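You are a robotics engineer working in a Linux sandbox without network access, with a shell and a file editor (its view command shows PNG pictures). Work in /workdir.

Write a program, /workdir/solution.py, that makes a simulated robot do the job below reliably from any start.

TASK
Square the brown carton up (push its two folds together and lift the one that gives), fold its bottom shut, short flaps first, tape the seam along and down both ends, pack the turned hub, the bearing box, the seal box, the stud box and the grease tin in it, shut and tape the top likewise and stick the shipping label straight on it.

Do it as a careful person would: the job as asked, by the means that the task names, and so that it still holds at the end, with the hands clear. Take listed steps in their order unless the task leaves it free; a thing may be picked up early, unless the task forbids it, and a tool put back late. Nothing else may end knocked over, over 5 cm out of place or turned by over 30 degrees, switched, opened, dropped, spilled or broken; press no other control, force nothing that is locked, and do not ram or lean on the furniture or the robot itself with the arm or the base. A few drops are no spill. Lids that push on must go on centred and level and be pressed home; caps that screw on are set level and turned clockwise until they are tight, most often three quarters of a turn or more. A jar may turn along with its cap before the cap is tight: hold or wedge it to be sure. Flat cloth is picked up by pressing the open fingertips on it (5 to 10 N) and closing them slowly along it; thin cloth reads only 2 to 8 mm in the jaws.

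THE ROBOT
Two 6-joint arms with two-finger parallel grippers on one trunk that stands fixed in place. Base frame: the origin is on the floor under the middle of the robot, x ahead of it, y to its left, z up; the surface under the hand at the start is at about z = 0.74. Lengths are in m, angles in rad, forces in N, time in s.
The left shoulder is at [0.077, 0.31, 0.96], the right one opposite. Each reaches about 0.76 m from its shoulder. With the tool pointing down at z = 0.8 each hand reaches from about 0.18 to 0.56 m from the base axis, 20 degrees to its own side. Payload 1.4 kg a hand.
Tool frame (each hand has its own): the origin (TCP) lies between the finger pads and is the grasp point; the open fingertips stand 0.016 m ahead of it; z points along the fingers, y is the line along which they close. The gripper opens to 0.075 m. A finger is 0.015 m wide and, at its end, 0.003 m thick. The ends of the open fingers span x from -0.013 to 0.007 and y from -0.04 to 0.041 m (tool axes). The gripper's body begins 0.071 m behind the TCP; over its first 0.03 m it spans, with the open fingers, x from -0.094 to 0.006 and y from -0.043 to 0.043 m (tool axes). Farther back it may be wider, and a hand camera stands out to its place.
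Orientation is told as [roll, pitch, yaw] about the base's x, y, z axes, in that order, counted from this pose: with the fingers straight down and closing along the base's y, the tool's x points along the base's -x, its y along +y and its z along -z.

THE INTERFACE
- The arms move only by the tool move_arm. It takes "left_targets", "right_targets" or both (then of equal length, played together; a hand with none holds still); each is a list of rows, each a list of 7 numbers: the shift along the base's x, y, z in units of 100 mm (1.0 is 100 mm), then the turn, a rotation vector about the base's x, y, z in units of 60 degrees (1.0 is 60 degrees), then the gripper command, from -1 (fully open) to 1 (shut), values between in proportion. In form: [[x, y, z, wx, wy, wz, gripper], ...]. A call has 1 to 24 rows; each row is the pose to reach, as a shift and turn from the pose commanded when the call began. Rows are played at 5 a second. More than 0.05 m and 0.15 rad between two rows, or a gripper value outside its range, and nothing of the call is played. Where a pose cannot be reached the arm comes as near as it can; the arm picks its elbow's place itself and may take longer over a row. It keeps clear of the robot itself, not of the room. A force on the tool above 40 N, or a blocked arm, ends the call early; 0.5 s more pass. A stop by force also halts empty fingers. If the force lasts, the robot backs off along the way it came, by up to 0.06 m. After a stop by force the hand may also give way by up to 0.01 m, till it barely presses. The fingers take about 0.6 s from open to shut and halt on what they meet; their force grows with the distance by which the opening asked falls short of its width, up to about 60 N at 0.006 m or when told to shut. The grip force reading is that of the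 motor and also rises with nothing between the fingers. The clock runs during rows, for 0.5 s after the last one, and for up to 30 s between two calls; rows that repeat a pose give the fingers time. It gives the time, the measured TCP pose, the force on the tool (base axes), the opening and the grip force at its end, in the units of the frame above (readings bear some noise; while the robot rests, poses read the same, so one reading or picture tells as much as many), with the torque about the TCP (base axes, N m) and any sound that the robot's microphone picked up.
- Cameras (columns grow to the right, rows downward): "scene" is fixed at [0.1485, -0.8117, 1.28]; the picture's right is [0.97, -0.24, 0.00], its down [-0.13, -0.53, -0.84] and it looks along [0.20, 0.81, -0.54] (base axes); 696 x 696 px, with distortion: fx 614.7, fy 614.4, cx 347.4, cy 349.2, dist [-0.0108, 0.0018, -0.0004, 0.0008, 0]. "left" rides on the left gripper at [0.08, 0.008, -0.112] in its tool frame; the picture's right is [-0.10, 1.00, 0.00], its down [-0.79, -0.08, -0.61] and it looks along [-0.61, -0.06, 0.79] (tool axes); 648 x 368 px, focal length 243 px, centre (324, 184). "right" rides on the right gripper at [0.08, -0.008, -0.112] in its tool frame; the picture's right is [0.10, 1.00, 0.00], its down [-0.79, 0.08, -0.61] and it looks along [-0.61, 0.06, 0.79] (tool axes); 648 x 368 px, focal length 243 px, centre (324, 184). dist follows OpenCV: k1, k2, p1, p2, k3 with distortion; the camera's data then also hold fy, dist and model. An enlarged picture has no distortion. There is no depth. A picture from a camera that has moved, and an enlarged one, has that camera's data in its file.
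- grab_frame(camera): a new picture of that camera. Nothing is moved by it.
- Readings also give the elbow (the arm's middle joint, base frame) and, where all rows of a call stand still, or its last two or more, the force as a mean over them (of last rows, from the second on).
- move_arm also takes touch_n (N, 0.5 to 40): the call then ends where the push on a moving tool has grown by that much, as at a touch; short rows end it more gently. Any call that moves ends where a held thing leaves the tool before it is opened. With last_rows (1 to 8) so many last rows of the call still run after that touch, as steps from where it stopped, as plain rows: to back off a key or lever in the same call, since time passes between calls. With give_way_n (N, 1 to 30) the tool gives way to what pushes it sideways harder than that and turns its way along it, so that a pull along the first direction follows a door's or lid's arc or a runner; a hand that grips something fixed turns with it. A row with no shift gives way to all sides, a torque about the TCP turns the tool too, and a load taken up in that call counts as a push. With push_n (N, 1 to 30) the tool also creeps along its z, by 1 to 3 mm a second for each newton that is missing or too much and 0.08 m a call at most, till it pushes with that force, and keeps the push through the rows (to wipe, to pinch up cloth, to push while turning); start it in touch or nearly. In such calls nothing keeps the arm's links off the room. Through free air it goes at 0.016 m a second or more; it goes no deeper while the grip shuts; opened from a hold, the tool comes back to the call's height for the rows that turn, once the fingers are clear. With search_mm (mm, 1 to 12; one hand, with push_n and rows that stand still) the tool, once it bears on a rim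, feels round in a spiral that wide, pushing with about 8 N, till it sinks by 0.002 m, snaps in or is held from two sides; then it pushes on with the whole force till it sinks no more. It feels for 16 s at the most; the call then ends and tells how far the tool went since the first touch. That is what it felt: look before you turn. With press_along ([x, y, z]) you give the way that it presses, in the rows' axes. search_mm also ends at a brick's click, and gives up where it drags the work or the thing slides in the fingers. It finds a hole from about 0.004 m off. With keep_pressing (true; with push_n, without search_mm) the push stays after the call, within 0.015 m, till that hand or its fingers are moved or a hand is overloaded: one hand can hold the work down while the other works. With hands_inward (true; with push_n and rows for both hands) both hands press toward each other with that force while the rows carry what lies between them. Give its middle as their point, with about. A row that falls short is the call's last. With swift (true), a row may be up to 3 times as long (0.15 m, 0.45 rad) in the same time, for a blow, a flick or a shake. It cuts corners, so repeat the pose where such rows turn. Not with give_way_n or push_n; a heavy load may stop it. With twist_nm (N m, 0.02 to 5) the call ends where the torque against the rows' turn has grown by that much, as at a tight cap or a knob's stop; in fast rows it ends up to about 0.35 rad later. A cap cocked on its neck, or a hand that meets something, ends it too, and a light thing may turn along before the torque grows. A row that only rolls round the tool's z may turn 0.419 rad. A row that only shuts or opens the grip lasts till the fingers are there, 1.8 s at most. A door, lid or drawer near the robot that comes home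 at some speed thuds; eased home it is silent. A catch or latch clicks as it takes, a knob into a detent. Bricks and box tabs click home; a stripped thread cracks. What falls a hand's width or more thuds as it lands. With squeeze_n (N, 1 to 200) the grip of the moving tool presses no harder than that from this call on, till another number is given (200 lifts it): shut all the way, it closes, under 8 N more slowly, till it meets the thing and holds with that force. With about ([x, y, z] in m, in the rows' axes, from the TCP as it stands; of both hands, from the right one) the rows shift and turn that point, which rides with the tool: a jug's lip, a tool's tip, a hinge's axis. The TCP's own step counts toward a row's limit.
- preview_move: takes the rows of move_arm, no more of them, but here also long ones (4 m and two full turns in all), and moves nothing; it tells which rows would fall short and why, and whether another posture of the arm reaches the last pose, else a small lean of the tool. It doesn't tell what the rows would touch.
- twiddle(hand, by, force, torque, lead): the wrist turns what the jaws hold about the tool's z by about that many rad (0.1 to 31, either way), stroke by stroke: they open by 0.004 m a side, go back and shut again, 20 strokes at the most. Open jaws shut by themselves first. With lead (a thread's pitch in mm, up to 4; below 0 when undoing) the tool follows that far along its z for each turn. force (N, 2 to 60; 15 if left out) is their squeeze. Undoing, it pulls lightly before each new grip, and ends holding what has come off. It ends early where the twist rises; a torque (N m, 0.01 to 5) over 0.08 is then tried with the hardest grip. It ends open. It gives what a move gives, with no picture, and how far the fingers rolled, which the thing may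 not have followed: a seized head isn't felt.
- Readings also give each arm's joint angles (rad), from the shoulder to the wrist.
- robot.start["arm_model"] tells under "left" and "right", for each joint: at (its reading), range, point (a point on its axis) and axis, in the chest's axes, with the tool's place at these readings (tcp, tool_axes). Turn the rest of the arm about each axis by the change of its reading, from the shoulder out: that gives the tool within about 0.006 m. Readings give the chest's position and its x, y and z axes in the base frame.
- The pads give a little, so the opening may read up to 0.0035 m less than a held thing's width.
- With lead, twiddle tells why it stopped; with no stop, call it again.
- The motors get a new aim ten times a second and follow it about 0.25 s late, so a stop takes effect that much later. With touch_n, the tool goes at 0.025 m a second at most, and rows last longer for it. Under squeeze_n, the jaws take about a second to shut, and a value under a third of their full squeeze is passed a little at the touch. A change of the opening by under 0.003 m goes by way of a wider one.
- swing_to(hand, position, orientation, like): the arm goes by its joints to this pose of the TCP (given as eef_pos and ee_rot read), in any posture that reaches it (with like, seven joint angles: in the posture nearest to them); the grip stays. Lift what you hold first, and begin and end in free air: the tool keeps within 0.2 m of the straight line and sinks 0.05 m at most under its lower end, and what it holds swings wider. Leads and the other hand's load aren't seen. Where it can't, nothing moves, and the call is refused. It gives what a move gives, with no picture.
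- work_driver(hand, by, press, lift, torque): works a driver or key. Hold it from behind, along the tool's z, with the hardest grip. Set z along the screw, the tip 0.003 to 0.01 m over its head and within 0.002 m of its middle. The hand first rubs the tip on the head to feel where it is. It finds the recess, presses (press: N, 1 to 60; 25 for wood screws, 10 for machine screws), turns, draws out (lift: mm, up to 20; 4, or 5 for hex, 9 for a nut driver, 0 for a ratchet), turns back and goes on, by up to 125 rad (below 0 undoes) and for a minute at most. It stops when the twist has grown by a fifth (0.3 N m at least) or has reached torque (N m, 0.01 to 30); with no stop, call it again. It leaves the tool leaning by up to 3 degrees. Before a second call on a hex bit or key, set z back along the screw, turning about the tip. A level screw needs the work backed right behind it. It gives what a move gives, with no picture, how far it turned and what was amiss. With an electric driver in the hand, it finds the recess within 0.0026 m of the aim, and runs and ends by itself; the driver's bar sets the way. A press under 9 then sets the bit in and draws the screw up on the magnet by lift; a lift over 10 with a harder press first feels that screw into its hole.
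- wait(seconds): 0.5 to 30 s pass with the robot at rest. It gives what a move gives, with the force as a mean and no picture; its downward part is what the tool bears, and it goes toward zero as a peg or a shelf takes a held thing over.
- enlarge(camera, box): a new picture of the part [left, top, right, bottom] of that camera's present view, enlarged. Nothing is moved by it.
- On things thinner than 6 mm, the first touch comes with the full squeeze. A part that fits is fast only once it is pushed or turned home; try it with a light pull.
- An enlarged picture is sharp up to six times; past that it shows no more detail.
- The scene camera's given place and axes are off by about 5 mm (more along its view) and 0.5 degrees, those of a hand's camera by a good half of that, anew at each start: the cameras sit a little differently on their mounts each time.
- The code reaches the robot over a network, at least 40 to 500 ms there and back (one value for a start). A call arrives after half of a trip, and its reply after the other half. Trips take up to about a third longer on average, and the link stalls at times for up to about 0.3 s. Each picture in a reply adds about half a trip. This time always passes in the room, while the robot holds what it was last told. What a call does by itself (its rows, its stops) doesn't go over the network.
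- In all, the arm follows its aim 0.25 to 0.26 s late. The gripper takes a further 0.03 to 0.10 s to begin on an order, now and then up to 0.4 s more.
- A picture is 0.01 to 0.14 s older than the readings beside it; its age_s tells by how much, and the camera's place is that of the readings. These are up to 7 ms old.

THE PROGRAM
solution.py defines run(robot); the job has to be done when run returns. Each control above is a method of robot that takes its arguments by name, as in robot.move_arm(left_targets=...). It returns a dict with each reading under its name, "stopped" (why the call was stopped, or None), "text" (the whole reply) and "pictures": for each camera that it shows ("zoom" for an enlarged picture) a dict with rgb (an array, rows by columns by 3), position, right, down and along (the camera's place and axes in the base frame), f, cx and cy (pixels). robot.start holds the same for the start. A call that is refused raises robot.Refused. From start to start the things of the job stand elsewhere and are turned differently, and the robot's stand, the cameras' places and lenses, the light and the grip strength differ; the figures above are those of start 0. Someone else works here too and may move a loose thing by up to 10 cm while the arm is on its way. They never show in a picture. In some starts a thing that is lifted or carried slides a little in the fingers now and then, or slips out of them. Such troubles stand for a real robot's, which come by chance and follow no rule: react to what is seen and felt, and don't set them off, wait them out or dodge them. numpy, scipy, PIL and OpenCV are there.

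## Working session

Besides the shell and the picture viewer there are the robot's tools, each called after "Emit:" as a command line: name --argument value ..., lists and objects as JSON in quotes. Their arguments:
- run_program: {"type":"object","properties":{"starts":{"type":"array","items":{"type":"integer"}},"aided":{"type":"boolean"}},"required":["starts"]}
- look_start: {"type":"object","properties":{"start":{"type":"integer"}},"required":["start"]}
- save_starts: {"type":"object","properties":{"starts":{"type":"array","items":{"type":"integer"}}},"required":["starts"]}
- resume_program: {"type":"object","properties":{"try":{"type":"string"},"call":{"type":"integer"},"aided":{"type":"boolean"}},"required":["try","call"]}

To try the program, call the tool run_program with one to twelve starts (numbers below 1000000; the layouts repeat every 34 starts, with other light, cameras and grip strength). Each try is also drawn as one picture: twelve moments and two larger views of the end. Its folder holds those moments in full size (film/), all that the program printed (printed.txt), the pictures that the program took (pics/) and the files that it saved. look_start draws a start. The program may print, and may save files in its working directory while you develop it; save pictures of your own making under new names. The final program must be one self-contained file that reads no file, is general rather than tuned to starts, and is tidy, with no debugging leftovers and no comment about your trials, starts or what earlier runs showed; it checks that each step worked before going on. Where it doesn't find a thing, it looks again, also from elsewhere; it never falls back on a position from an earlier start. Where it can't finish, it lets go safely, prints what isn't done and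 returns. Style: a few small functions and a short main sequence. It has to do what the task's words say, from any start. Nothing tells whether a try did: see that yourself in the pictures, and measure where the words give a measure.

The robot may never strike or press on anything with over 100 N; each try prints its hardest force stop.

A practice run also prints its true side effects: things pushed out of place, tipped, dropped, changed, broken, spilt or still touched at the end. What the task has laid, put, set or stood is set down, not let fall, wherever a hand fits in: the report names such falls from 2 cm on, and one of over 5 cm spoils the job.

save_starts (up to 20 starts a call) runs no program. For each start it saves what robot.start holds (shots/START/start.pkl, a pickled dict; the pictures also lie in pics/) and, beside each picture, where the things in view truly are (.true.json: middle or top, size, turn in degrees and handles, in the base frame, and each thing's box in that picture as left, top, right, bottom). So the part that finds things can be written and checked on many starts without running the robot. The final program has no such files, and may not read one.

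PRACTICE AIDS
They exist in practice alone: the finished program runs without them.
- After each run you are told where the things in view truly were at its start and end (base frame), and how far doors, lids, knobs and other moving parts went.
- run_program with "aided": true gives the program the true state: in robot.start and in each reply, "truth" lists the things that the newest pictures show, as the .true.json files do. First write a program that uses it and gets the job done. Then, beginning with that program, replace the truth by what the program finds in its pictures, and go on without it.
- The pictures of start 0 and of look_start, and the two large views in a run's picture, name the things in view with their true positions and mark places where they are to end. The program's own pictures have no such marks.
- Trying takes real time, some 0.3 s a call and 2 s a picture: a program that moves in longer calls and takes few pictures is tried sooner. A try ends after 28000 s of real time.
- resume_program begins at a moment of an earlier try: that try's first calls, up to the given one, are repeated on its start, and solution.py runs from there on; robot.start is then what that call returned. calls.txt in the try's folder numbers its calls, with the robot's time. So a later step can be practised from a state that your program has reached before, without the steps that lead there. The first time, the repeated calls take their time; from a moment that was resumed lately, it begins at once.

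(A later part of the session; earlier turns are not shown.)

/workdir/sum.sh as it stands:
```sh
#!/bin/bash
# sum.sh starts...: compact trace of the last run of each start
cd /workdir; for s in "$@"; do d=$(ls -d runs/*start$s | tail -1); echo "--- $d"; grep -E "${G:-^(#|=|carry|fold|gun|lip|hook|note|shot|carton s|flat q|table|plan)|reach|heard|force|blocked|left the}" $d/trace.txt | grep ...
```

Emit:
run_program --starts '[104,106,108,112,119,123,126,130,102,124]' --aided true

```text
start 104: the program ran to its end; ended at 834 s after 557 calls; force stops 0; side effects: kit gun is still touched; picture: runs/062_start104/film.png
truly, at the start (base frame, m): brown carton middle [0.491, -0.215, 0.742], turned -77.0 degrees; turned hub middle [0.625, 0.142, 0.755], turned -119.0 degrees; brown carton inside top [0.452, -0.224, 0.818], turned -77.0 degrees; bearing box middle [0.466, -0.032, 0.75], turned 54.0 degrees; seal box middle [0.521, 0.149, 0.751], turned -75.0 degrees; stud box middle [0.546, 0.028, 0.754], turned 88.0 degrees; grease tin middle [0.431, 0.195, 0.753], turned 161.0 degrees; shipping label middle [0.627, 0.012, 0.815], turned -91.0 degrees; brown carton left bottom flap middle [0.406, -0.204, 0.748], turned to 0.0 degrees (shut 90.0, open 0.0); brown carton front bottom flap middle [0.409, -0.234, 0.742], turned to 0.0 degrees (shut 90.0, open 0.0); brown carton left wall middle [0.484, -0.186, 0.748], turned to 2.0 degrees (shut 90.0, open 0.0); brown carton back bottom flap middle [0.443, -0.38, 0.751], turned to 0.0 degrees (shut 90.0, open 0.0); brown carton left top flap middle [0.562, -0.168, 0.748], turned to 0.0 degrees (shut 90.0, open 0.0); brown carton right bottom flap middle [0.454, -0.409, 0.744], turned to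 -0.0 degrees (shut 90.0, open 0.0); brown carton back wall middle [0.525, -0.361, 0.751], turned to 178.0 degrees (shut 90.0, open 0.0); brown carton front top flap middle [0.573, -0.196, 0.742], turned to 0.0 degrees (shut 90.0, open 0.0)
truly, at the end (base frame, m): brown carton middle [0.459, -0.178, 0.861], turned -45.0 degrees; brown carton inside top [0.513, -0.124, 0.901], turned -45.0 degrees; bearing box middle [0.42, 0.301, 0.75], turned 88.0 degrees; seal box middle [0.521, 0.149, 0.751], turned -75.0 degrees; stud box middle [0.522, 0.247, 0.754], turned -179.0 degrees; grease tin middle [0.431, 0.195, 0.753], turned 161.0 degrees; red tape gun middle [0.347, 0.048, 1.083], turned -40.0 degrees; brown carton back bottom flap middle [0.545, -0.101, 0.907], turned to 90.3 degrees (shut 90.0, open 0.0); brown carton front bottom flap middle [0.486, -0.151, 0.907], turned to 90.3 degrees (shut 90.0, open 0.0); brown carton back wall middle [0.572, -0.073, 0.861], turned to 92.5 degrees (shut 90.0, open 0.0); brown carton left wall middle [0.44, -0.051, 0.861], turned to 87.5 degrees (shut 90.0, open 0.0); brown carton right bottom flap middle [0.565, -0.173, 0.903], turned to 90.0 degrees (shut 90.0, open 0.0); brown carton right wall middle [0.592, -0.201, 0.861], turned to 87.5 degrees (shut 90.0, open 0.0); brown carton left top flap middle [0.44, -0.051, 0.782], turned to 0.0 degrees (shut 90.0, open 0.0); brown carton back top flap middle [0.571, -0.074, 0.778], turned to 0.9 degrees (shut 90.0, open 0.0); brown carton front top flap middle [0.459, -0.179, 0.778], turned to -0.5 degrees (shut 90.0, open 0.0)
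truly, parts that move: brown carton left bottom flap turns from 90 (shut) to 0 (open) degrees: 0 at the start, 0 to 146 on the way, 90 at the end; brown carton front bottom flap turns from 90 (shut) to 0 (open) degrees: 0 at the start, -0.3 to 90.4 on the way, 90.3 at the end; brown carton left wall turns from 90 (shut) to 0 (open) degrees: 2 at the start, 2 to 90.4 on the way, 87.5 at the end; brown carton back bottom flap turns from 90 (shut) to 0 (open) degrees: 0 at the start, -0.2 to 90.3 on the way, 90.3 at the end; brown carton left top flap turns from 90 (shut) to 0 (open) degrees: 0 at the start, 0 to 0 on the way, 0 at the end; brown carton right bottom flap turns from 90 (shut) to 0 (open) degrees: -0 at the start, -1.6 to 148.1 on the way, 90 at the end; brown carton back wall turns from 90 (shut) to 0 (open) degrees: 178 at the start, 45 to 178 on the way, 92.5 at the end; brown carton front top flap turns from 90 (shut) to 0 (open) degrees: 0 at the start, -0.5 to 2 on the way, -0.5 at the end
FAIL tape Stuck('could not tape the seam')

start 106: the program ran to its end; ended at 348 s after 280 calls; force stops 0; side effects: none; picture: runs/062_start106/film.png
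truly, at the start (base frame, m): brown carton middle [0.474, -0.267, 0.742], turned -86.0 degrees; turned hub middle [0.462, 0.017, 0.755], turned -90.0 degrees; brown carton inside top [0.434, -0.27, 0.818], turned -86.0 degrees; bearing box middle [0.426, -0.063, 0.75], turned 42.0 degrees; seal box middle [0.343, 0.053, 0.751], turned -98.0 degrees; stud box middle [0.619, -0.265, 0.754], turned -87.0 degrees; grease tin middle [0.55, 0.071, 0.753], turned -83.0 degrees; shipping label middle [0.541, -0.052, 0.815], turned -90.0 degrees; brown carton left bottom flap middle [0.392, -0.243, 0.748], turned to 0.0 degrees (shut 90.0, open 0.0); brown carton front bottom flap middle [0.39, -0.274, 0.742], turned to 0.0 degrees (shut 90.0, open 0.0); brown carton back bottom flap middle [0.401, -0.423, 0.751], turned to 0.0 degrees (shut 90.0, open 0.0); brown carton left wall middle [0.472, -0.237, 0.748], turned to 2.0 degrees (shut 90.0, open 0.0); brown carton right bottom flap middle [0.408, -0.453, 0.744], turned to -0.0 degrees (shut 90.0, open 0.0); brown carton back wall middle [0.485, -0.417, 0.751], turned to 178.0 degrees (shut 90.0, open 0.0); brown carton right wall middle [0.487, -0.447, 0.744], turned to 2.0 degrees (shut 90.0, open 0.0); brown carton left top flap middle [0.551, -0.231, 0.748], turned to 0.0 degrees (shut 90.0, open 0.0)
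truly, at the end (base frame, m): brown carton middle [0.415, -0.287, 0.742], turned -76.0 degrees; turned hub middle [0.349, 0.098, 0.755], turned -3.0 degrees; brown carton inside top [0.376, -0.297, 0.818], turned -76.0 degrees; bearing box middle [0.449, 0.195, 0.75], turned 180.0 degrees; seal box middle [0.349, 0.197, 0.751], turned -91.0 degrees; stud box middle [0.556, -0.265, 0.754], turned -76.0 degrees; grease tin middle [0.55, 0.071, 0.753], turned -83.0 degrees; shipping label middle [0.541, -0.052, 0.815], turned -90.0 degrees; brown carton left bottom flap middle [0.33, -0.277, 0.748], turned to 0.0 degrees (shut 90.0, open 0.0); brown carton left wall middle [0.407, -0.258, 0.748], turned to 2.0 degrees (shut 90.0, open 0.0); label feeder middle [0.574, -0.052, 0.777], turned -90.0 degrees; brown carton left top flap middle [0.485, -0.239, 0.748], turned to 0.0 degrees (shut 90.0, open 0.0); brown carton front bottom flap middle [0.333, -0.307, 0.742], turned to 0.0 degrees (shut 90.0, open 0.0); brown carton front top flap middle [0.496, -0.267, 0.742], turned to 0.0 degrees (shut 90.0, open 0.0)
truly, parts that move: brown carton left bottom flap turns from 90 (shut) to 0 (open) degrees: 0 at the start, 0 to 0 on the way, 0 at the end; brown carton front bottom flap turns from 90 (shut) to 0 (open) degrees: 0 at the start, 0 to 0 on the way, 0 at the end; brown carton back bottom flap turns from 90 (shut) to 0 (open) degrees: 0 at the start, 0 to 0 on the way, 0 at the end; brown carton left wall turns from 90 (shut) to 0 (open) degrees: 2 at the start, 2 to 2 on the way, 2 at the end; brown carton right bottom flap turns from 90 (shut) to 0 (open) degrees: -0 at the start, -0 to -0 on the way, -0 at the end; brown carton back wall turns from 90 (shut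) to 0 (open) degrees: 178 at the start, 178 to 178 on the way, 178 at the end; brown carton right wall turns from 90 (shut) to 0 (open) degrees: 2 at the start, 2 to 2 on the way, 2 at the end; brown carton left top flap turns from 90 (shut) to 0 (open) degrees: 0 at the start, 0 to 0 on the way, 0 at the end
FAIL room Stuck('the stud box is not to be seen')

start 108: the program ran to its end; ended at 862 s after 604 calls; force stops 0; side effects: none; picture: runs/062_start108/film.png
truly, at the start (base frame, m): brown carton middle [0.432, -0.272, 0.742], turned -62.0 degrees; turned hub middle [0.476, 0.066, 0.755], turned 42.0 degrees; brown carton inside top [0.397, -0.29, 0.818], turned -62.0 degrees; bearing box middle [0.589, -0.161, 0.75], turned 88.0 degrees; seal box middle [0.392, 0.124, 0.751], turned 0.0 degrees; stud box middle [0.387, -0.035, 0.754], turned -110.0 degrees; grease tin middle [0.481, 0.17, 0.753], turned 175.0 degrees; shipping label middle [0.606, -0.025, 0.815], turned -68.0 degrees; brown carton left bottom flap middle [0.347, -0.282, 0.748], turned to 0.0 degrees (shut 90.0, open 0.0); brown carton front bottom flap middle [0.357, -0.311, 0.742], turned to 0.0 degrees (shut 90.0, open 0.0); brown carton left wall middle [0.418, -0.245, 0.748], turned to 2.0 degrees (shut 90.0, open 0.0); brown carton left top flap middle [0.489, -0.208, 0.748], turned to 0.0 degrees (shut 90.0, open 0.0); brown carton front top flap middle [0.506, -0.233, 0.742], turned to 0.0 degrees (shut 90.0, open 0.0); brown carton back bottom flap middle [0.427, -0.444, 0.751], turned to 0.0 degrees (shut 90.0, open 0.0); brown carton back wall middle [0.501, -0.405, 0.751], turned to 178.0 degrees (shut 90.0, open 0.0); brown carton right bottom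 flap middle [0.444, -0.469, 0.744], turned to -0.0 degrees (shut 90.0, open 0.0)
truly, at the end (base frame, m): brown carton middle [0.527, -0.152, 0.787], turned -78.0 degrees; turned hub middle [0.459, 0.308, 0.755], turned 2.0 degrees; brown carton inside top [0.452, -0.168, 0.748], turned -78.0 degrees; bearing box middle [0.569, 0.211, 0.75], turned -180.0 degrees; seal box middle [0.392, 0.124, 0.751], turned 0.0 degrees; stud box middle [0.37, 0.232, 0.754], turned 179.0 degrees; grease tin middle [0.481, 0.17, 0.753], turned 175.0 degrees; shipping label middle [0.606, -0.024, 0.815], turned -69.0 degrees; brown carton back top flap middle [0.378, -0.188, 0.871], turned to 0.0 degrees (shut 90.0, open 0.0); brown carton left top flap middle [0.423, -0.036, 0.852], turned to -52.5 degrees (shut 90.0, open 0.0); brown carton front top flap middle [0.526, -0.152, 0.871], turned to 1.0 degrees (shut 90.0, open 0.0); brown carton left wall middle [0.43, -0.065, 0.787], turned to 88.2 degrees (shut 90.0, open 0.0); brown carton back wall middle [0.378, -0.188, 0.787], turned to 91.8 degrees (shut 90.0, open 0.0); brown carton left bottom flap middle [0.439, -0.103, 0.746], turned to 89.9 degrees (shut 90.0, open 0.0); brown carton right top flap middle [0.481, -0.301, 0.856], turned to -45.2 degrees (shut 90.0, open 0.0); brown carton back bottom flap middle [0.415, -0.18, 0.742], turned to 90.1 degrees (shut 90.0, open 0.0)
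truly, parts that move: brown carton left bottom flap turns from 90 (shut) to 0 (open) degrees: 0 at the start, -1.3 to 150.4 on the way, 89.9 at the end; brown carton front bottom flap turns from 90 (shut) to 0 (open) degrees: 0 at the start, -0.1 to 90.3 on the way, 90.2 at the end; brown carton left wall turns from 90 (shut) to 0 (open) degrees: 2 at the start, 2 to 92.8 on the way, 88.2 at the end; brown carton left top flap turns from 90 (shut) to 0 (open) degrees: 0 at the start, -94.6 to 8.4 on the way, -52.5 at the end; brown carton front top flap turns from 90 (shut) to 0 (open) degrees: 0 at the start, -1.3 to 2.7 on the way, 1 at the end; brown carton back bottom flap turns from 90 (shut) to 0 (open) degrees: 0 at the start, -1 to 90.3 on the way, 90.1 at the end; brown carton back wall turns from 90 (shut) to 0 (open) degrees: 178 at the start, 45 to 178 on the way, 91.8 at the end; brown carton right bottom flap turns from 90 (shut) to 0 (open) degrees: -0 at the start, -2 to 147.2 on the way, 89.9 at the end
FAIL pack Stuck('the turned hub is not to be seen')

start 112: the program ran to its end; ended at 126 s after 77 calls; force stops 0; side effects: none; picture: runs/062_start112/film.png
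truly, at the start (base frame, m): brown carton middle [0.52, -0.295, 0.742], turned -108.0 degrees; turned hub middle [0.431, -0.128, 0.755], turned 46.0 degrees; brown carton inside top [0.483, -0.283, 0.818], turned -108.0 degrees; bearing box middle [0.511, -0.004, 0.75], turned 3.0 degrees; seal box middle [0.642, 0.101, 0.751], turned 90.0 degrees; stud box middle [0.462, 0.141, 0.754], turned -56.0 degrees; grease tin middle [0.408, 0.018, 0.753], turned -117.0 degrees; shipping label middle [0.643, -0.04, 0.815], turned -99.0 degrees; brown carton left bottom flap middle [0.454, -0.242, 0.748], turned to 0.0 degrees (shut 90.0, open 0.0); brown carton front bottom flap middle [0.44, -0.269, 0.742], turned to 0.0 degrees (shut 90.0, open 0.0); brown carton back bottom flap middle [0.394, -0.412, 0.751], turned to 0.0 degrees (shut 90.0, open 0.0); brown carton left wall middle [0.53, -0.267, 0.748], turned to 2.0 degrees (shut 90.0, open 0.0); brown carton right bottom flap middle [0.388, -0.441, 0.744], turned to -0.0 degrees (shut 90.0, open 0.0); brown carton back wall middle [0.473, -0.438, 0.751], turned to 178.0 degrees (shut 90.0, open 0.0); brown carton right wall middle [0.464, -0.466, 0.744], turned to 2.0 degrees (shut 90.0, open 0.0); brown carton left top flap middle [0.605, -0.292, 0.748], turned to 0.0 degrees (shut 90.0, open 0.0)
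truly, at the end (base frame, m): turned hub middle [0.431, -0.128, 0.755], turned 46.0 degrees; brown carton inside top [0.483, -0.283, 0.818], turned -108.0 degrees; bearing box middle [0.511, -0.004, 0.75], turned 3.0 degrees; seal box middle [0.642, 0.101, 0.751], turned 90.0 degrees; grease tin middle [0.408, 0.018, 0.753], turned -117.0 degrees; shipping label middle [0.643, -0.04, 0.815], turned -99.0 degrees; red tape gun middle [0.63, -0.698, 0.769], turned -10.0 degrees; brown carton right top flap middle [0.54, -0.491, 0.744], turned to -0.0 degrees (shut 90.0, open 0.0); brown carton back top flap middle [0.553, -0.464, 0.751], turned to 0.0 degrees (shut 90.0, open 0.0); brown carton right wall middle [0.464, -0.466, 0.744], turned to 2.0 degrees (shut 90.0, open 0.0); brown carton back wall middle [0.473, -0.438, 0.751], turned to 178.0 degrees (shut 90.0, open 0.0); carton leaflet middle [0.792, -0.369, 0.873], turned -87.0 degrees; brown carton right bottom flap middle [0.388, -0.441, 0.744], turned to -0.0 degrees (shut 90.0, open 0.0)
truly, parts that move: brown carton left bottom flap turns from 90 (shut) to 0 (open) degrees: 0 at the start, 0 to 0 on the way, 0 at the end; brown carton front bottom flap turns from 90 (shut) to 0 (open) degrees: 0 at the start, 0 to 0 on the way, 0 at the end; brown carton back bottom flap turns from 90 (shut) to 0 (open) degrees: 0 at the start, 0 to 0 on the way, 0 at the end; brown carton left wall turns from 90 (shut) to 0 (open) degrees: 2 at the start, 2 to 2 on the way, 2 at the end; brown carton right bottom flap turns from 90 (shut) to 0 (open) degrees: -0 at the start, -0 to -0 on the way, -0 at the end; brown carton back wall turns from 90 (shut) to 0 (open) degrees: 178 at the start, 178 to 178 on the way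, 178 at the end; brown carton right wall turns from 90 (shut) to 0 (open) degrees: 2 at the start, 2 to 2 on the way, 2 at the end; brown carton left top flap turns from 90 (shut) to 0 (open) degrees: 0 at the start, 0 to 0 on the way, 0 at the end
FAIL room Stuck('could not move the tape gun')

start 119: the program ran to its end; ended at 865 s after 595 calls; force stops 0; side effects: none; picture: runs/062_start119/film.png
truly, at the start (base frame, m): brown carton middle [0.494, -0.157, 0.742], turned -92.0 degrees; turned hub middle [0.69, 0.173, 0.755], turned 29.0 degrees; brown carton inside top [0.454, -0.155, 0.818], turned -92.0 degrees; bearing box middle [0.426, 0.066, 0.75], turned -96.0 degrees; seal box middle [0.515, 0.319, 0.751], turned 35.0 degrees; stud box middle [0.525, 0.075, 0.754], turned -68.0 degrees; grease tin middle [0.572, 0.223, 0.753], turned 22.0 degrees; shipping label middle [0.664, 0.057, 0.815], turned -102.0 degrees; brown carton left bottom flap middle [0.415, -0.124, 0.748], turned to 0.0 degrees (shut 90.0, open 0.0); brown carton front bottom flap middle [0.41, -0.154, 0.742], turned to 0.0 degrees (shut 90.0, open 0.0); brown carton back bottom flap middle [0.404, -0.303, 0.751], turned to 0.0 degrees (shut 90.0, open 0.0); brown carton left wall middle [0.495, -0.127, 0.748], turned to 2.0 degrees (shut 90.0, open 0.0); brown carton right bottom flap middle [0.407, -0.334, 0.744], turned to -0.0 degrees (shut 90.0, open 0.0); brown carton back wall middle [0.488, -0.307, 0.751], turned to 178.0 degrees (shut 90.0, open 0.0); brown carton right wall middle [0.487, -0.337, 0.744], turned to 2.0 degrees (shut 90.0, open 0.0); brown carton left top flap middle [0.575, -0.13, 0.748], turned to 0.0 degrees (shut 90.0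, open 0.0)
truly, at the end (base frame, m): brown carton middle [0.564, -0.149, 0.787], turned -75.0 degrees; turned hub middle [0.622, 0.395, 0.755], turned -2.0 degrees; bearing box middle [0.424, 0.195, 0.75], turned -90.0 degrees; seal box middle [0.515, 0.319, 0.751], turned 35.0 degrees; stud box middle [0.424, 0.295, 0.754], turned 0.0 degrees; grease tin middle [0.572, 0.223, 0.753], turned 22.0 degrees; shipping label middle [0.664, 0.057, 0.815], turned -102.0 degrees; brown carton left top flap middle [0.456, -0.045, 0.859], turned to -38.7 degrees (shut 90.0, open 0.0); brown carton back top flap middle [0.417, -0.193, 0.871], turned to 1.2 degrees (shut 90.0, open 0.0); brown carton left wall middle [0.463, -0.067, 0.787], turned to 87.7 degrees (shut 90.0, open 0.0); brown carton back wall middle [0.417, -0.193, 0.787], turned to 92.3 degrees (shut 90.0, open 0.0); brown carton front top flap middle [0.563, -0.149, 0.871], turned to 1.1 degrees (shut 90.0, open 0.0); brown carton left bottom flap middle [0.474, -0.104, 0.746], turned to 89.9 degrees (shut 90.0, open 0.0); brown carton back bottom flap middle [0.454, -0.183, 0.742], turned to 90.1 degrees (shut 90.0, open 0.0); brown carton right top flap middle [0.526, -0.301, 0.855], turned to -46.7 degrees (shut 90.0, open 0.0); brown carton front bottom flap middle [0.527, -0.158, 0.742], turned to 90.2 degrees (shut 90.0, open 0.0)
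truly, parts that move: brown carton left bottom flap turns from 90 (shut) to 0 (open) degrees: 0 at the start, 0 to 145.4 on the way, 89.9 at the end; brown carton front bottom flap turns from 90 (shut) to 0 (open) degrees: 0 at the start, -0.1 to 90.3 on the way, 90.2 at the end; brown carton back bottom flap turns from 90 (shut) to 0 (open) degrees: 0 at the start, 0 to 90.3 on the way, 90.1 at the end; brown carton left wall turns from 90 (shut) to 0 (open) degrees: 2 at the start, 2 to 95 on the way, 87.7 at the end; brown carton right bottom flap turns from 90 (shut) to 0 (open) degrees: -0 at the start, -0 to 148 on the way, 89.9 at the end; brown carton back wall turns from 90 (shut) to 0 (open) degrees: 178 at the start, 45 to 178 on the way, 92.3 at the end; brown carton right wall turns from 90 (shut) to 0 (open) degrees: 2 at the start, 2 to 135 on the way, 87.7 at the end; brown carton left top flap turns from 90 (shut) to 0 (open) degrees: 0 at the start, -71.3 to 1.1 on the way, -38.7 at the end
FAIL pack Stuck('could not pack the turned hub')

start 123: the program ran to its end; ended at 254 s after 199 calls; force stops 0; side effects: none; picture: runs/062_start123/film.png
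truly, at the start (base frame, m): brown carton middle [0.407, -0.202, 0.742], turned -76.0 degrees; turned hub middle [0.374, -0.011, 0.755], turned -5.0 degrees; brown carton inside top [0.369, -0.211, 0.818], turned -76.0 degrees; bearing box middle [0.269, -0.052, 0.75], turned 72.0 degrees; seal box middle [0.356, 0.095, 0.751], turned 14.0 degrees; stud box middle [0.496, 0.227, 0.754], turned 43.0 degrees; grease tin middle [0.358, 0.172, 0.753], turned -173.0 degrees; shipping label middle [0.471, 0.008, 0.815], turned -88.0 degrees; brown carton left bottom flap middle [0.323, -0.192, 0.748], turned to 0.0 degrees (shut 90.0, open 0.0); brown carton left wall middle [0.4, -0.173, 0.748], turned to 2.0 degrees (shut 90.0, open 0.0); brown carton front bottom flap middle [0.326, -0.222, 0.742], turned to 0.0 degrees (shut 90.0, open 0.0); brown carton left top flap middle [0.478, -0.154, 0.748], turned to 0.0 degrees (shut 90.0, open 0.0); brown carton front top flap middle [0.489, -0.182, 0.742], turned to 0.0 degrees (shut 90.0, open 0.0); brown carton back wall middle [0.443, -0.348, 0.751], turned to 178.0 degrees (shut 90.0, open 0.0); brown carton back bottom flap middle [0.361, -0.368, 0.751], turned to 0.0 degrees (shut 90.0, open 0.0); label feeder middle [0.503, 0.009, 0.777], turned -88.0 degrees
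truly, at the end (base frame, m): brown carton middle [0.417, -0.286, 0.742], turned -112.0 degrees; turned hub middle [0.272, 0.193, 0.755], turned 164.0 degrees; brown carton inside top [0.381, -0.272, 0.818], turned -112.0 degrees; bearing box middle [0.349, 0.268, 0.75], turned 180.0 degrees; seal box middle [0.356, 0.095, 0.751], turned 14.0 degrees; stud box middle [0.496, 0.227, 0.754], turned 43.0 degrees; grease tin middle [0.358, 0.172, 0.753], turned -173.0 degrees; shipping label middle [0.471, 0.008, 0.815], turned -88.0 degrees; brown carton back wall middle [0.362, -0.426, 0.751], turned to 178.0 degrees (shut 90.0, open 0.0); brown carton left wall middle [0.428, -0.258, 0.748], turned to 2.0 degrees (shut 90.0, open 0.0); brown carton left bottom flap middle [0.354, -0.229, 0.748], turned to 0.0 degrees (shut 90.0, open 0.0); brown carton back bottom flap middle [0.284, -0.395, 0.751], turned to 0.0 degrees (shut 90.0, open 0.0); brown carton front bottom flap middle [0.339, -0.255, 0.742], turned to 0.1 degrees (shut 90.0, open 0.0); brown carton back top flap middle [0.44, -0.456, 0.751], turned to 0.0 degrees (shut 90.0, open 0.0); brown carton left top flap middle [0.503, -0.287, 0.748], turned to 0.0 degrees (shut 90.0, open 0.0); brown carton front top flap middle [0.495, -0.317, 0.742], turned to 0.1 degrees (shut 90.0, open 0.0)
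truly, parts that move: brown carton left bottom flap turns from 90 (shut) to 0 (open) degrees: 0 at the start, 0 to 0 on the way, 0 at the end; brown carton left wall turns from 90 (shut) to 0 (open) degrees: 2 at the start, 2 to 2 on the way, 2 at the end; brown carton front bottom flap turns from 90 (shut) to 0 (open) degrees: 0 at the start, 0 to 0.1 on the way, 0.1 at the end; brown carton left top flap turns from 90 (shut) to 0 (open) degrees: 0 at the start, 0 to 0 on the way, 0 at the end; brown carton front top flap turns from 90 (shut) to 0 (open) degrees: 0 at the start, 0 to 0.1 on the way, 0.1 at the end; brown carton back wall turns from 90 (shut) to 0 (open) degrees: 178 at the start, 178 to 178 on the way, 178 at the end; brown carton back bottom flap turns from 90 (shut) to 0 (open) degrees: 0 at the start, 0 to 0 on the way, 0 at the end; brown carton back top flap turns from 90 (shut) to 0 (open) degrees: 0 at the start, 0 to 0 on the way, 0 at the end
FAIL square Stuck('could not square the carton up')

start 126: the program ran to its end; ended at 280 s after 240 calls; force stops 0; side effects: none; picture: runs/062_start126/film.png
truly, at the start (base frame, m): brown carton middle [0.454, -0.247, 0.742], turned -83.0 degrees; turned hub middle [0.556, 0.134, 0.755], turned 178.0 degrees; brown carton inside top [0.415, -0.252, 0.818], turned -83.0 degrees; bearing box middle [0.408, -0.052, 0.75], turned 77.0 degrees; seal box middle [0.382, 0.078, 0.751], turned -90.0 degrees; stud box middle [0.5, 0.004, 0.754], turned 82.0 degrees; grease tin middle [0.465, 0.123, 0.753], turned -36.0 degrees; shipping label middle [0.588, -0.038, 0.815], turned -87.0 degrees; brown carton left bottom flap middle [0.371, -0.227, 0.748], turned to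 0.0 degrees (shut 90.0, open 0.0); brown carton front bottom flap middle [0.371, -0.257, 0.742], turned to 0.0 degrees (shut 90.0, open 0.0); brown carton left wall middle [0.45, -0.217, 0.748], turned to 2.0 degrees (shut 90.0, open 0.0); brown carton left top flap middle [0.53, -0.207, 0.748], turned to 0.0 degrees (shut 90.0, open 0.0); brown carton back bottom flap middle [0.39, -0.406, 0.751], turned to 0.0 degrees (shut 90.0, open 0.0); brown carton front top flap middle [0.537, -0.237, 0.742], turned to 0.0 degrees (shut 90.0, open 0.0); brown carton back wall middle [0.473, -0.396, 0.751], turned to 178.0 degrees (shut 90.0, open 0.0); brown carton right bottom flap middle [0.397, -0.436, 0.744], turned to -0.0 degrees (shut 90.0, open 0.0)
truly, at the end (base frame, m): brown carton middle [0.489, -0.293, 0.742], turned -114.0 degrees; turned hub middle [0.556, 0.134, 0.755], turned 178.0 degrees; brown carton inside top [0.452, -0.277, 0.818], turned -114.0 degrees; bearing box middle [0.369, 0.2, 0.75], turned 90.0 degrees; seal box middle [0.382, 0.078, 0.751], turned -90.0 degrees; stud box middle [0.378, 0.298, 0.754], turned 0.0 degrees; grease tin middle [0.465, 0.123, 0.753], turned -36.0 degrees; shipping label middle [0.588, -0.038, 0.815], turned -87.0 degrees; brown carton back wall middle [0.428, -0.43, 0.751], turned to 178.0 degrees (shut 90.0, open 0.0); brown carton right wall middle [0.416, -0.458, 0.744], turned to 2.0 degrees (shut 90.0, open 0.0); brown carton left wall middle [0.501, -0.265, 0.748], turned to 2.0 degrees (shut 90.0, open 0.0); brown carton left bottom flap middle [0.427, -0.233, 0.748], turned to 0.2 degrees (shut 90.0, open 0.0); brown carton right bottom flap middle [0.343, -0.425, 0.744], turned to 0.0 degrees (shut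 90.0, open 0.0); brown carton back bottom flap middle [0.351, -0.396, 0.751], turned to 0.0 degrees (shut 90.0, open 0.0); brown carton front bottom flap middle [0.412, -0.259, 0.742], turned to 0.1 degrees (shut 90.0, open 0.0); brown carton right top flap middle [0.489, -0.49, 0.744], turned to 0.0 degrees (shut 90.0, open 0.0)
truly, parts that move: brown carton left bottom flap turns from 90 (shut) to 0 (open) degrees: 0 at the start, 0 to 0.2 on the way, 0.2 at the end; brown carton front bottom flap turns from 90 (shut) to 0 (open) degrees: 0 at the start, -0.1 to 0.1 on the way, 0.1 at the end; brown carton left wall turns from 90 (shut) to 0 (open) degrees: 2 at the start, 2 to 2 on the way, 2 at the end; brown carton left top flap turns from 90 (shut) to 0 (open) degrees: 0 at the start, 0 to 0 on the way, 0 at the end; brown carton back bottom flap turns from 90 (shut) to 0 (open) degrees: 0 at the start, 0 to 0 on the way, 0 at the end; brown carton front top flap turns from 90 (shut) to 0 (open) degrees: 0 at the start, 0 to 0.1 on the way, 0.1 at the end; brown carton back wall turns from 90 (shut) to 0 (open) degrees: 178 at the start, 178 to 178 on the way, 178 at the end; brown carton right bottom flap turns from 90 (shut) to 0 (open) degrees: -0 at the start, -0 to -0 on the way, 0 at the end
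FAIL square Stuck('could not square the carton up')

start 130: the program ran to its end; ended at 155 s after 126 calls; force stops 1, the hardest at 40 N; side effects: none; picture: runs/062_start130/film.png
truly, at the start (base frame, m): brown carton middle [0.5, -0.175, 0.742], turned -90.0 degrees; turned hub middle [0.536, 0.127, 0.755], turned 151.0 degrees; brown carton inside top [0.46, -0.175, 0.818], turned -90.0 degrees; bearing box middle [0.668, -0.048, 0.75], turned 24.0 degrees; seal box middle [0.427, 0.252, 0.751], turned -83.0 degrees; stud box middle [0.533, 0.028, 0.754], turned -86.0 degrees; grease tin middle [0.391, 0.077, 0.753], turned 5.0 degrees; shipping label middle [0.618, 0.06, 0.815], turned -90.0 degrees; brown carton left bottom flap middle [0.42, -0.145, 0.748], turned to 0.0 degrees (shut 90.0, open 0.0); brown carton front bottom flap middle [0.416, -0.175, 0.742], turned to 0.0 degrees (shut 90.0, open 0.0); brown carton back bottom flap middle [0.416, -0.325, 0.751], turned to 0.0 degrees (shut 90.0, open 0.0); brown carton left wall middle [0.5, -0.145, 0.748], turned to 2.0 degrees (shut 90.0, open 0.0); brown carton right bottom flap middle [0.42, -0.355, 0.744], turned to -0.0 degrees (shut 90.0, open 0.0); brown carton back wall middle [0.5, -0.325, 0.751], turned to 178.0 degrees (shut 90.0, open 0.0); brown carton right wall middle [0.5, -0.355, 0.744], turned to 2.0 degrees (shut 90.0, open 0.0); brown carton left top flap middle [0.58, -0.145, 0.748], turned to 0.0 degrees (shut 90.0, open 0.0)
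truly, at the end (base frame, m): brown carton middle [0.5, -0.175, 0.742], turned -90.0 degrees; turned hub middle [0.536, 0.127, 0.755], turned 151.0 degrees; brown carton inside top [0.46, -0.175, 0.818], turned -90.0 degrees; bearing box middle [0.669, -0.052, 0.75], turned 19.0 degrees; seal box middle [0.427, 0.252, 0.751], turned -83.0 degrees; stud box middle [0.367, 0.172, 0.754], turned -1.0 degrees; grease tin middle [0.391, 0.077, 0.753], turned 5.0 degrees; shipping label middle [0.618, 0.06, 0.815], turned -90.0 degrees; brown carton left top flap middle [0.58, -0.145, 0.748], turned to 0.0 degrees (shut 90.0, open 0.0); brown carton front top flap middle [0.584, -0.175, 0.742], turned to 0.0 degrees (shut 90.0, open 0.0); label feeder middle [0.651, 0.06, 0.777], turned -90.0 degrees; brown carton left wall middle [0.5, -0.145, 0.748], turned to 2.0 degrees (shut 90.0, open 0.0); carton leaflet middle [0.839, -0.25, 0.873], turned -90.0 degrees; brown carton back top flap middle [0.584, -0.325, 0.751], turned to 0.0 degrees (shut 90.0, open 0.0); brown carton left bottom flap middle [0.42, -0.145, 0.748], turned to 0.0 degrees (shut 90.0, open 0.0); brown carton front bottom flap middle [0.416, -0.175, 0.742], turned to 0.0 degrees (shut 90.0, open 0.0)
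truly, parts that move: brown carton left bottom flap turns from 90 (shut) to 0 (open) degrees: 0 at the start, 0 to 0 on the way, 0 at the end; brown carton front bottom flap turns from 90 (shut) to 0 (open) degrees: 0 at the start, 0 to 0 on the way, 0 at the end; brown carton back bottom flap turns from 90 (shut) to 0 (open) degrees: 0 at the start, 0 to 0 on the way, 0 at the end; brown carton left wall turns from 90 (shut) to 0 (open) degrees: 2 at the start, 2 to 2 on the way, 2 at the end; brown carton right bottom flap turns from 90 (shut) to 0 (open) degrees: -0 at the start, -0 to -0 on the way, -0 at the end; brown carton back wall turns from 90 (shut) to 0 (open) degrees: 178 at the start, 178 to 178 on the way, 178 at the end; brown carton right wall turns from 90 (shut) to 0 (open) degrees: 2 at the start, 2 to 2 on the way, 2 at the end; brown carton left top flap turns from 90 (shut) to 0 (open) degrees: 0 at the start, 0 to 0 on the way, 0 at the end
FAIL room Stuck('could not move the bearing box aside')

start 102: the program ran to its end; ended at 1453 s after 1086 calls; force stops 0; side effects: none; picture: runs/062_start102/film.png
truly, at the start (base frame, m): brown carton middle [0.311, -0.149, 0.742], turned -84.0 degrees; turned hub middle [0.426, 0.008, 0.755], turned 162.0 degrees; brown carton inside top [0.272, -0.153, 0.818], turned -84.0 degrees; bearing box middle [0.262, 0.051, 0.75], turned 85.0 degrees; seal box middle [0.43, 0.104, 0.751], turned -66.0 degrees; stud box middle [0.301, 0.24, 0.754], turned -14.0 degrees; grease tin middle [0.476, 0.254, 0.753], turned 0.0 degrees; shipping label middle [0.532, 0.104, 0.815], turned -76.0 degrees; brown carton left wall middle [0.308, -0.119, 0.748], turned to 2.0 degrees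 (shut 90.0, open 0.0); brown carton left bottom flap middle [0.229, -0.128, 0.748], turned to 0.0 degrees (shut 90.0, open 0.0); brown carton front bottom flap middle [0.228, -0.158, 0.742], turned to 0.0 degrees (shut 90.0, open 0.0); brown carton left top flap middle [0.388, -0.111, 0.748], turned to 0.0 degrees (shut 90.0, open 0.0); brown carton back wall middle [0.327, -0.298, 0.751], turned to 178.0 degrees (shut 90.0, open 0.0); brown carton front top flap middle [0.395, -0.141, 0.742], turned to 0.0 degrees (shut 90.0, open 0.0); brown carton back bottom flap middle [0.243, -0.307, 0.751], turned to 0.0 degrees (shut 90.0, open 0.0); brown carton back top flap middle [0.41, -0.29, 0.751], turned to 0.0 degrees (shut 90.0, open 0.0)
truly, at the end (base frame, m): brown carton middle [0.487, -0.127, 0.787], turned -51.0 degrees; shipping label middle [0.455, -0.153, 0.835], turned -141.0 degrees; brown carton back top flap middle [0.398, -0.201, 0.833], turned to 90.0 degrees (shut 90.0, open 0.0); brown carton right top flap middle [0.47, -0.23, 0.829], turned to 90.0 degrees (shut 90.0, open 0.0); brown carton back wall middle [0.368, -0.225, 0.787], turned to 91.2 degrees (shut 90.0, open 0.0); brown carton right wall middle [0.494, -0.26, 0.787], turned to 88.8 degrees (shut 90.0, open 0.0); brown carton front top flap middle [0.457, -0.151, 0.833], turned to 90.3 degrees (shut 90.0, open 0.0); brown carton left top flap middle [0.385, -0.122, 0.829], turned to 90.0 degrees (shut 90.0, open 0.0); red tape gun middle [0.44, -0.517, 0.769], turned 0.0 degrees; brown carton back bottom flap middle [0.398, -0.201, 0.742], turned to 90.0 degrees (shut 90.0, open 0.0); brown carton left wall middle [0.361, -0.093, 0.787], turned to 88.8 degrees (shut 90.0, open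 0.0); carton leaflet middle [0.676, -0.196, 0.873], turned -90.0 degrees; label feeder middle [0.564, 0.112, 0.777], turned -76.0 degrees
truly, parts that move: brown carton left wall turns from 90 (shut) to 0 (open) degrees: 2 at the start, 2 to 92.4 on the way, 88.8 at the end; brown carton left bottom flap turns from 90 (shut) to 0 (open) degrees: 0 at the start, 0 to 150.6 on the way, 89.7 at the end; brown carton front bottom flap turns from 90 (shut) to 0 (open) degrees: 0 at the start, -0.2 to 90.3 on the way, 90 at the end; brown carton left top flap turns from 90 (shut) to 0 (open) degrees: 0 at the start, -70.5 to 141.2 on the way, 90 at the end; brown carton back wall turns from 90 (shut) to 0 (open) degrees: 178 at the start, 45 to 178 on the way, 91.2 at the end; brown carton front top flap turns from 90 (shut) to 0 (open) degrees: 0 at the start, -0.9 to 90.3 on the way, 90.3 at the end; brown carton back bottom flap turns from 90 (shut) to 0 (open) degrees: 0 at the start, -0.8 to 90.3 on the way, 90 at the end; brown carton back top flap turns from 90 (shut) to 0 (open) degrees: 0 at the start, -1.1 to 90.3 on the way, 90 at the end

start 124: the program ran to its end; ended at 109 s after 81 calls; force stops 1, the hardest at 40 N; side effects: none; picture: runs/062_start124/film.png
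truly, at the start (base frame, m): brown carton middle [0.48, -0.3, 0.742], turned -101.0 degrees; turned hub middle [0.488, 0.021, 0.755], turned 80.0 degrees; brown carton inside top [0.441, -0.292, 0.818], turned -101.0 degrees; bearing box middle [0.382, -0.009, 0.75], turned 71.0 degrees; seal box middle [0.405, 0.1, 0.751], turned -3.0 degrees; stud box middle [0.429, -0.116, 0.754], turned -43.0 degrees; grease tin middle [0.621, 0.025, 0.753], turned 108.0 degrees; shipping label middle [0.612, -0.092, 0.815], turned -88.0 degrees; brown carton left bottom flap middle [0.407, -0.255, 0.748], turned to 0.0 degrees (shut 90.0, open 0.0); brown carton front bottom flap middle [0.398, -0.284, 0.742], turned to 0.0 degrees (shut 90.0, open 0.0); brown carton back bottom flap middle [0.369, -0.431, 0.751], turned to 0.0 degrees (shut 90.0, open 0.0); brown carton left wall middle [0.486, -0.27, 0.748], turned to 2.0 degrees (shut 90.0, open 0.0); brown carton right bottom flap middle [0.367, -0.461, 0.744], turned to -0.0 degrees (shut 90.0, open 0.0); brown carton back wall middle [0.451, -0.447, 0.751], turned to 178.0 degrees (shut 90.0, open 0.0); brown carton right wall middle [0.445, -0.477, 0.744], turned to 2.0 degrees (shut 90.0, open 0.0); brown carton left top flap middle [0.564, -0.286, 0.748], turned to 0.0 degrees (shut 90.0, open 0.0)
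truly, at the end (base frame, m): turned hub middle [0.488, 0.021, 0.755], turned 80.0 degrees; brown carton inside top [0.441, -0.292, 0.818], turned -101.0 degrees; bearing box middle [0.382, -0.009, 0.75], turned 71.0 degrees; seal box middle [0.405, 0.1, 0.751], turned -3.0 degrees; stud box middle [0.429, -0.116, 0.754], turned -43.0 degrees; grease tin middle [0.621, 0.025, 0.753], turned 108.0 degrees; shipping label middle [0.612, -0.092, 0.815], turned -88.0 degrees; red tape gun middle [0.651, -0.726, 0.769], turned 22.0 degrees; brown carton right top flap middle [0.524, -0.492, 0.744], turned to -0.0 degrees (shut 90.0, open 0.0); brown carton back top flap middle [0.533, -0.463, 0.751], turned to 0.0 degrees (shut 90.0, open 0.0); brown carton right wall middle [0.445, -0.477, 0.744], turned to 2.0 degrees (shut 90.0, open 0.0); brown carton back wall middle [0.451, -0.447, 0.751], turned to 178.0 degrees (shut 90.0, open 0.0); brown carton right bottom flap middle [0.367, -0.461, 0.744], turned to -0.0 degrees (shut 90.0, open 0.0); brown carton back bottom flap middle [0.369, -0.431, 0.751], turned to 0.0 degrees (shut 90.0, open 0.0)
truly, parts that move: brown carton left bottom flap turns from 90 (shut) to 0 (open) degrees: 0 at the start, 0 to 0 on the way, 0 at the end; brown carton front bottom flap turns from 90 (shut) to 0 (open) degrees: 0 at the start, 0 to 0 on the way, 0 at the end; brown carton back bottom flap turns from 90 (shut) to 0 (open) degrees: 0 at the start, 0 to 0 on the way, 0 at the end; brown carton left wall turns from 90 (shut) to 0 (open) degrees: 2 at the start, 2 to 2 on the way, 2 at the end; brown carton right bottom flap turns from 90 (shut) to 0 (open) degrees: -0 at the start, -0 to -0 on the way, -0 at the end; brown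 carton back wall turns from 90 (shut) to 0 (open) degrees: 178 at the start, 178 to 178 on the way, 178 at the end; brown carton right wall turns from 90 (shut) to 0 (open) degrees: 2 at the start, 2 to 2 on the way, 2 at the end; brown carton left top flap turns from 90 (shut) to 0 (open) degrees: 0 at the start, 0 to 0 on the way, 0 at the end
FAIL room Stuck('could not move the tape gun')
```

```bash
cd /workdir; G='^(=|note|plan|move|gun rest|table|hook|lip)|leant|left the|reach|blocked|force' V='^note [0-9]+ [0-9]+ r' W=190 P=0 T=24 ./sum.sh 112 124 130 106
```

```text
--- runs/062_start112
R t43 at 665,-778,862 e -19,11,14 d 6,7,5 F -1,1,0 w74.8 c25/10  right row 13 (row 13: the arm is stretched; short by 0.013 m and 0.105 rad)
R t47 at 669,-776,873 e -15,13,25 d 4,4,3 F 0,0,0 w74.8 c30/6  right row 9 (row 9: the arm is stretched; short by 0.01 m and 0.035 rad)
R t50 at 668,-776,874 e -16,12,26 d 4,5,4 F 0,0,2 w74.8 c32/7  right row 8 (row 8: the arm is stretched; short by 0.012 m and 0.052 rad)
note move the tape gun right hand out of reach, approached as far as the arm can
R t60 at 665,-775,860 e -19,13,12 d 7,8,5 F 1,0,-1 w74.7 c25/11  right row 9 (row 9: the arm is stretched; short by 0.009 m and 0.07 rad)
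R t64 at 668,-777,875 e -16,12,27 d 4,5,4 F 1,-1,-1 w74.8 c32/7  right row 9 (row 9: the arm is stretched; short by 0.013 m and 0.052 rad)
R t68 at 670,-775,877 e -14,13,29 d 3,4,4 F -1,1,1 w74.8 c33/6  right row 8 (row 8: the arm is stretched; short by 0.011 m and 0.035 rad)
note move the tape gun right hand out of reach, approached as far as the arm can
R t78 at 665,-775,859 e -19,13,11 d 7,8,5 F -2,2,1 w74.8 c25/11  right row 9 (row 9: the arm is stretched; short by 0.008 m and 0.052 rad)
R t81 at 669,-774,869 e -15,14,21 d 4,5,4 F 2,-1,-1 w74.8 c28/7  right row 9 (row 9: the arm is stretched; short by 0.01 m and 0.035 rad)
R t85 at 670,-775,877 e -14,14,29 d 4,4,4 F 2,-2,0 w74.8 c34/7  right row 8 (row 8: the arm is stretched; short by 0.013 m and 0.052 rad)
note move the tape gun right hand out of reach, approached as far as the arm can
R t95 at 663,-777,860 e -21,11,12 d 7,8,5 F 1,0,1 w74.8 c25/12  right row 9 (row 9: the arm is stretched; short by 0.009 m and 0.07 rad)
R t99 at 669,-776,875 e -14,13,27 d 4,5,4 F 0,1,0 w74.8 c32/7  right row 9 (row 9: the arm is stretched; short by 0.012 m and 0.052 rad)
R t102 at 668,-774,866 e -16,14,18 d 4,5,4 F -1,0,0 w74.8 c27/8  right row 8 (row 8: the arm is stretched; short by 0.013 m and 0.052 rad)
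note move the tape gun right hand out of reach, approached as far as the arm can
L t104 at 228,294,1299 e 33,-2,-53 d 25,111,24 F 0,-1,-3 w75.1 c37/87  left row 4 (row 4: joint 4 at its end (1 is at the shoulder); short by 0.003 m and 0.
R t108 at 675,-781,869 e 25,-20,-75 d 2,3,-2 F 0,-1,0 w74.8 c81/4 stopped in row 8 (right hand): the arm was blocked; the commanded pose is now the measured one
R t112 at 667,-773,862 e -17,16,14 d 6,7,3 F 0,-1,0 w74.8 c26/10  right row 2 (row 2: the arm is stretched; short by 0.01 m and 0.052 rad)
R t116 at 668,-775,866 e -16,13,18 d 4,5,4 F 0,0,-1 w74.8 c26/7  right row 9 (row 9: the arm is stretched; short by 0.012 m and 0.052 rad)
R t119 at 668,-776,870 e -16,13,22 d 4,5,4 F -1,0,0 w74.8 c29/7  right row 8 (row 8: the arm is stretched; short by 0.012 m and 0.052 rad)
note move the tape gun right hand out of reach, approached as far as the arm can
L t122 at 230,293,1301 e 27,0,-14 d 91,0,-66 F -1,1,1 w75.1 c18/82  left row 3 (row 3: joint 4 at its end (1 is at the shoulder); short by 0.003 m and 0.
note FAIL room Stuck('could not move the tape gun') [('move_gun', 1586), ('until', 1211)]
--- runs/062_start124
table [ 0.318 -0.95 ] [0.762 0.31 ]
===== room t=32.10 cpu 6 20:14:33
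gun rest [ 0.418 -0.68   0.74 ] 20.0 0.12
R t45 at 575,-738,775 e 13,-4,7 d -1,-3,0 F -1,0,2 w74.9 c73/10 stopped in row 3 (right hand): the force on the tool passed its limit at 40 N (the readings are from after the stop); the comm
note move the tape gun stopped in row 3 (right hand): the force on the tool passed its limit at 40 N (the readings are from after the stop); the commanded pose is now the measured one
note move the tape gun the tape gun has been moved
R t72 at 608,-758,789 e 12,-11,21 d -3,-4,0 F -1,0,0 w75.0 c125/17 stopped in row 1 (right hand): the arm was blocked (hand on something outside); the commanded pose is now the measured one
note move the tape gun stopped in row 1 (right hand): the arm was blocked (hand on something outside); the commanded pose is now the measured one
note move the tape gun the tape gun has been moved
L t83 at 229,305,1306 e 26,0,-16 d 64,54,4 F 0,1,-3 w75.2 c19/61  left row 4 (row 4: joint 4 at its end (1 is at the shoulder); short by 0.003 m and 0.
R t96 at 631,-777,834 e 9,-19,36 d -5,-5,-1 F -1,0,0 w74.9 c111/16 stopped in row 1 (right hand): the arm was blocked (hand on something outside); the commanded pose is now the measured one
note move the tape gun stopped in row 1 (right hand): the arm was blocked (hand on something outside); the commanded pose is now the measured one
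L t105 at 222,258,1378 e 24,-26,13 d 90,120,3 F 0,0,1 w75.2 c15/106  left row 12 (row 12: the arm can't take that pose from this posture; short by 0.003 m
note FAIL room Stuck('could not move the tape gun') [('move_gun', 1586), ('until', 1211)]
--- runs/062_start130
table [ 0.318 -0.91 ] [0.758 0.41 ]
===== room t=32.40 cpu 8 20:15:11
gun rest [ 0.418 -0.68   0.74 ] 20.0 0.12
plan 0.47,-0.19,-100 e0.07 | 0.45,-0.17,-75 e0.06 | 0.46,-0.18,-42 e0.06 |
move right stud box 46 -0.05
move slide left stud box [0.493 0.055 0.74 ] 25.0 0.07
move left stud box 20 0.1
move right bearing box 46 0.02
move slide right bearing box [ 0.674 -0.094  0.74 ] 50.0 0.07
move right bearing box 46 0.02
move slide right bearing box [ 0.674 -0.093  0.74 ] 50.0 0.07
R t110 at 675,-84,749 e 1,9,-33 d -2,0,-2 F 1,2,2 w0.0 c26/1 stopped in row 14 (right hand): the force on the tool passed its limit at 40 N (the readings are from after the stop); the comman
note move the bearing box aside stopped in row 14 (right hand): the force on the tool passed its limit at 40 N (the readings are from after the stop); the commanded pose is now the measured 
move right bearing box 46 0.02
move slide right bearing box [ 0.674 -0.093  0.74 ] 50.0 0.07
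move right bearing box 46 -0.02
move slide right bearing box [ 0.676 -0.09   0.74 ] 50.0 0.07
move right bearing box 46 -0.0
move slide right bearing box [ 0.676 -0.093  0.74 ] 50.0 0.07
note FAIL room Stuck('could not move the bearing box aside') [('stow', 1907), ('until', 1211)]
--- runs/062_start106
table [ 0.27 -0.95] [0.654 0.3  ]
table [ 0.27 -0.95] [0.71 0.3 ]
===== room t=64.70 cpu 12 20:16:28
gun rest [ 0.37 -0.7   0.74] 20.0 0.12
plan 0.43,-0.17,-90 e-0.05 | 0.41,-0.17,-75 e0.06 | 0.46,-0.18,-42 e0.06 |
move left seal box 0 0.1
move left bearing box 0 0.1
move left turned hub 20 0.1
move right stud box 46 -0.3
move slide right stud box [ 0.547 -0.267  0.74 ] 25.0 0.0
note FAIL room Stuck('the stud box is not to be seen') [('stow', 1907), ('until', 1205), ('<lambda>', 1907), ('step', 1900), ('hand_over', 1858), ('move_good', 1835), ('slide_good', 1823), (
```

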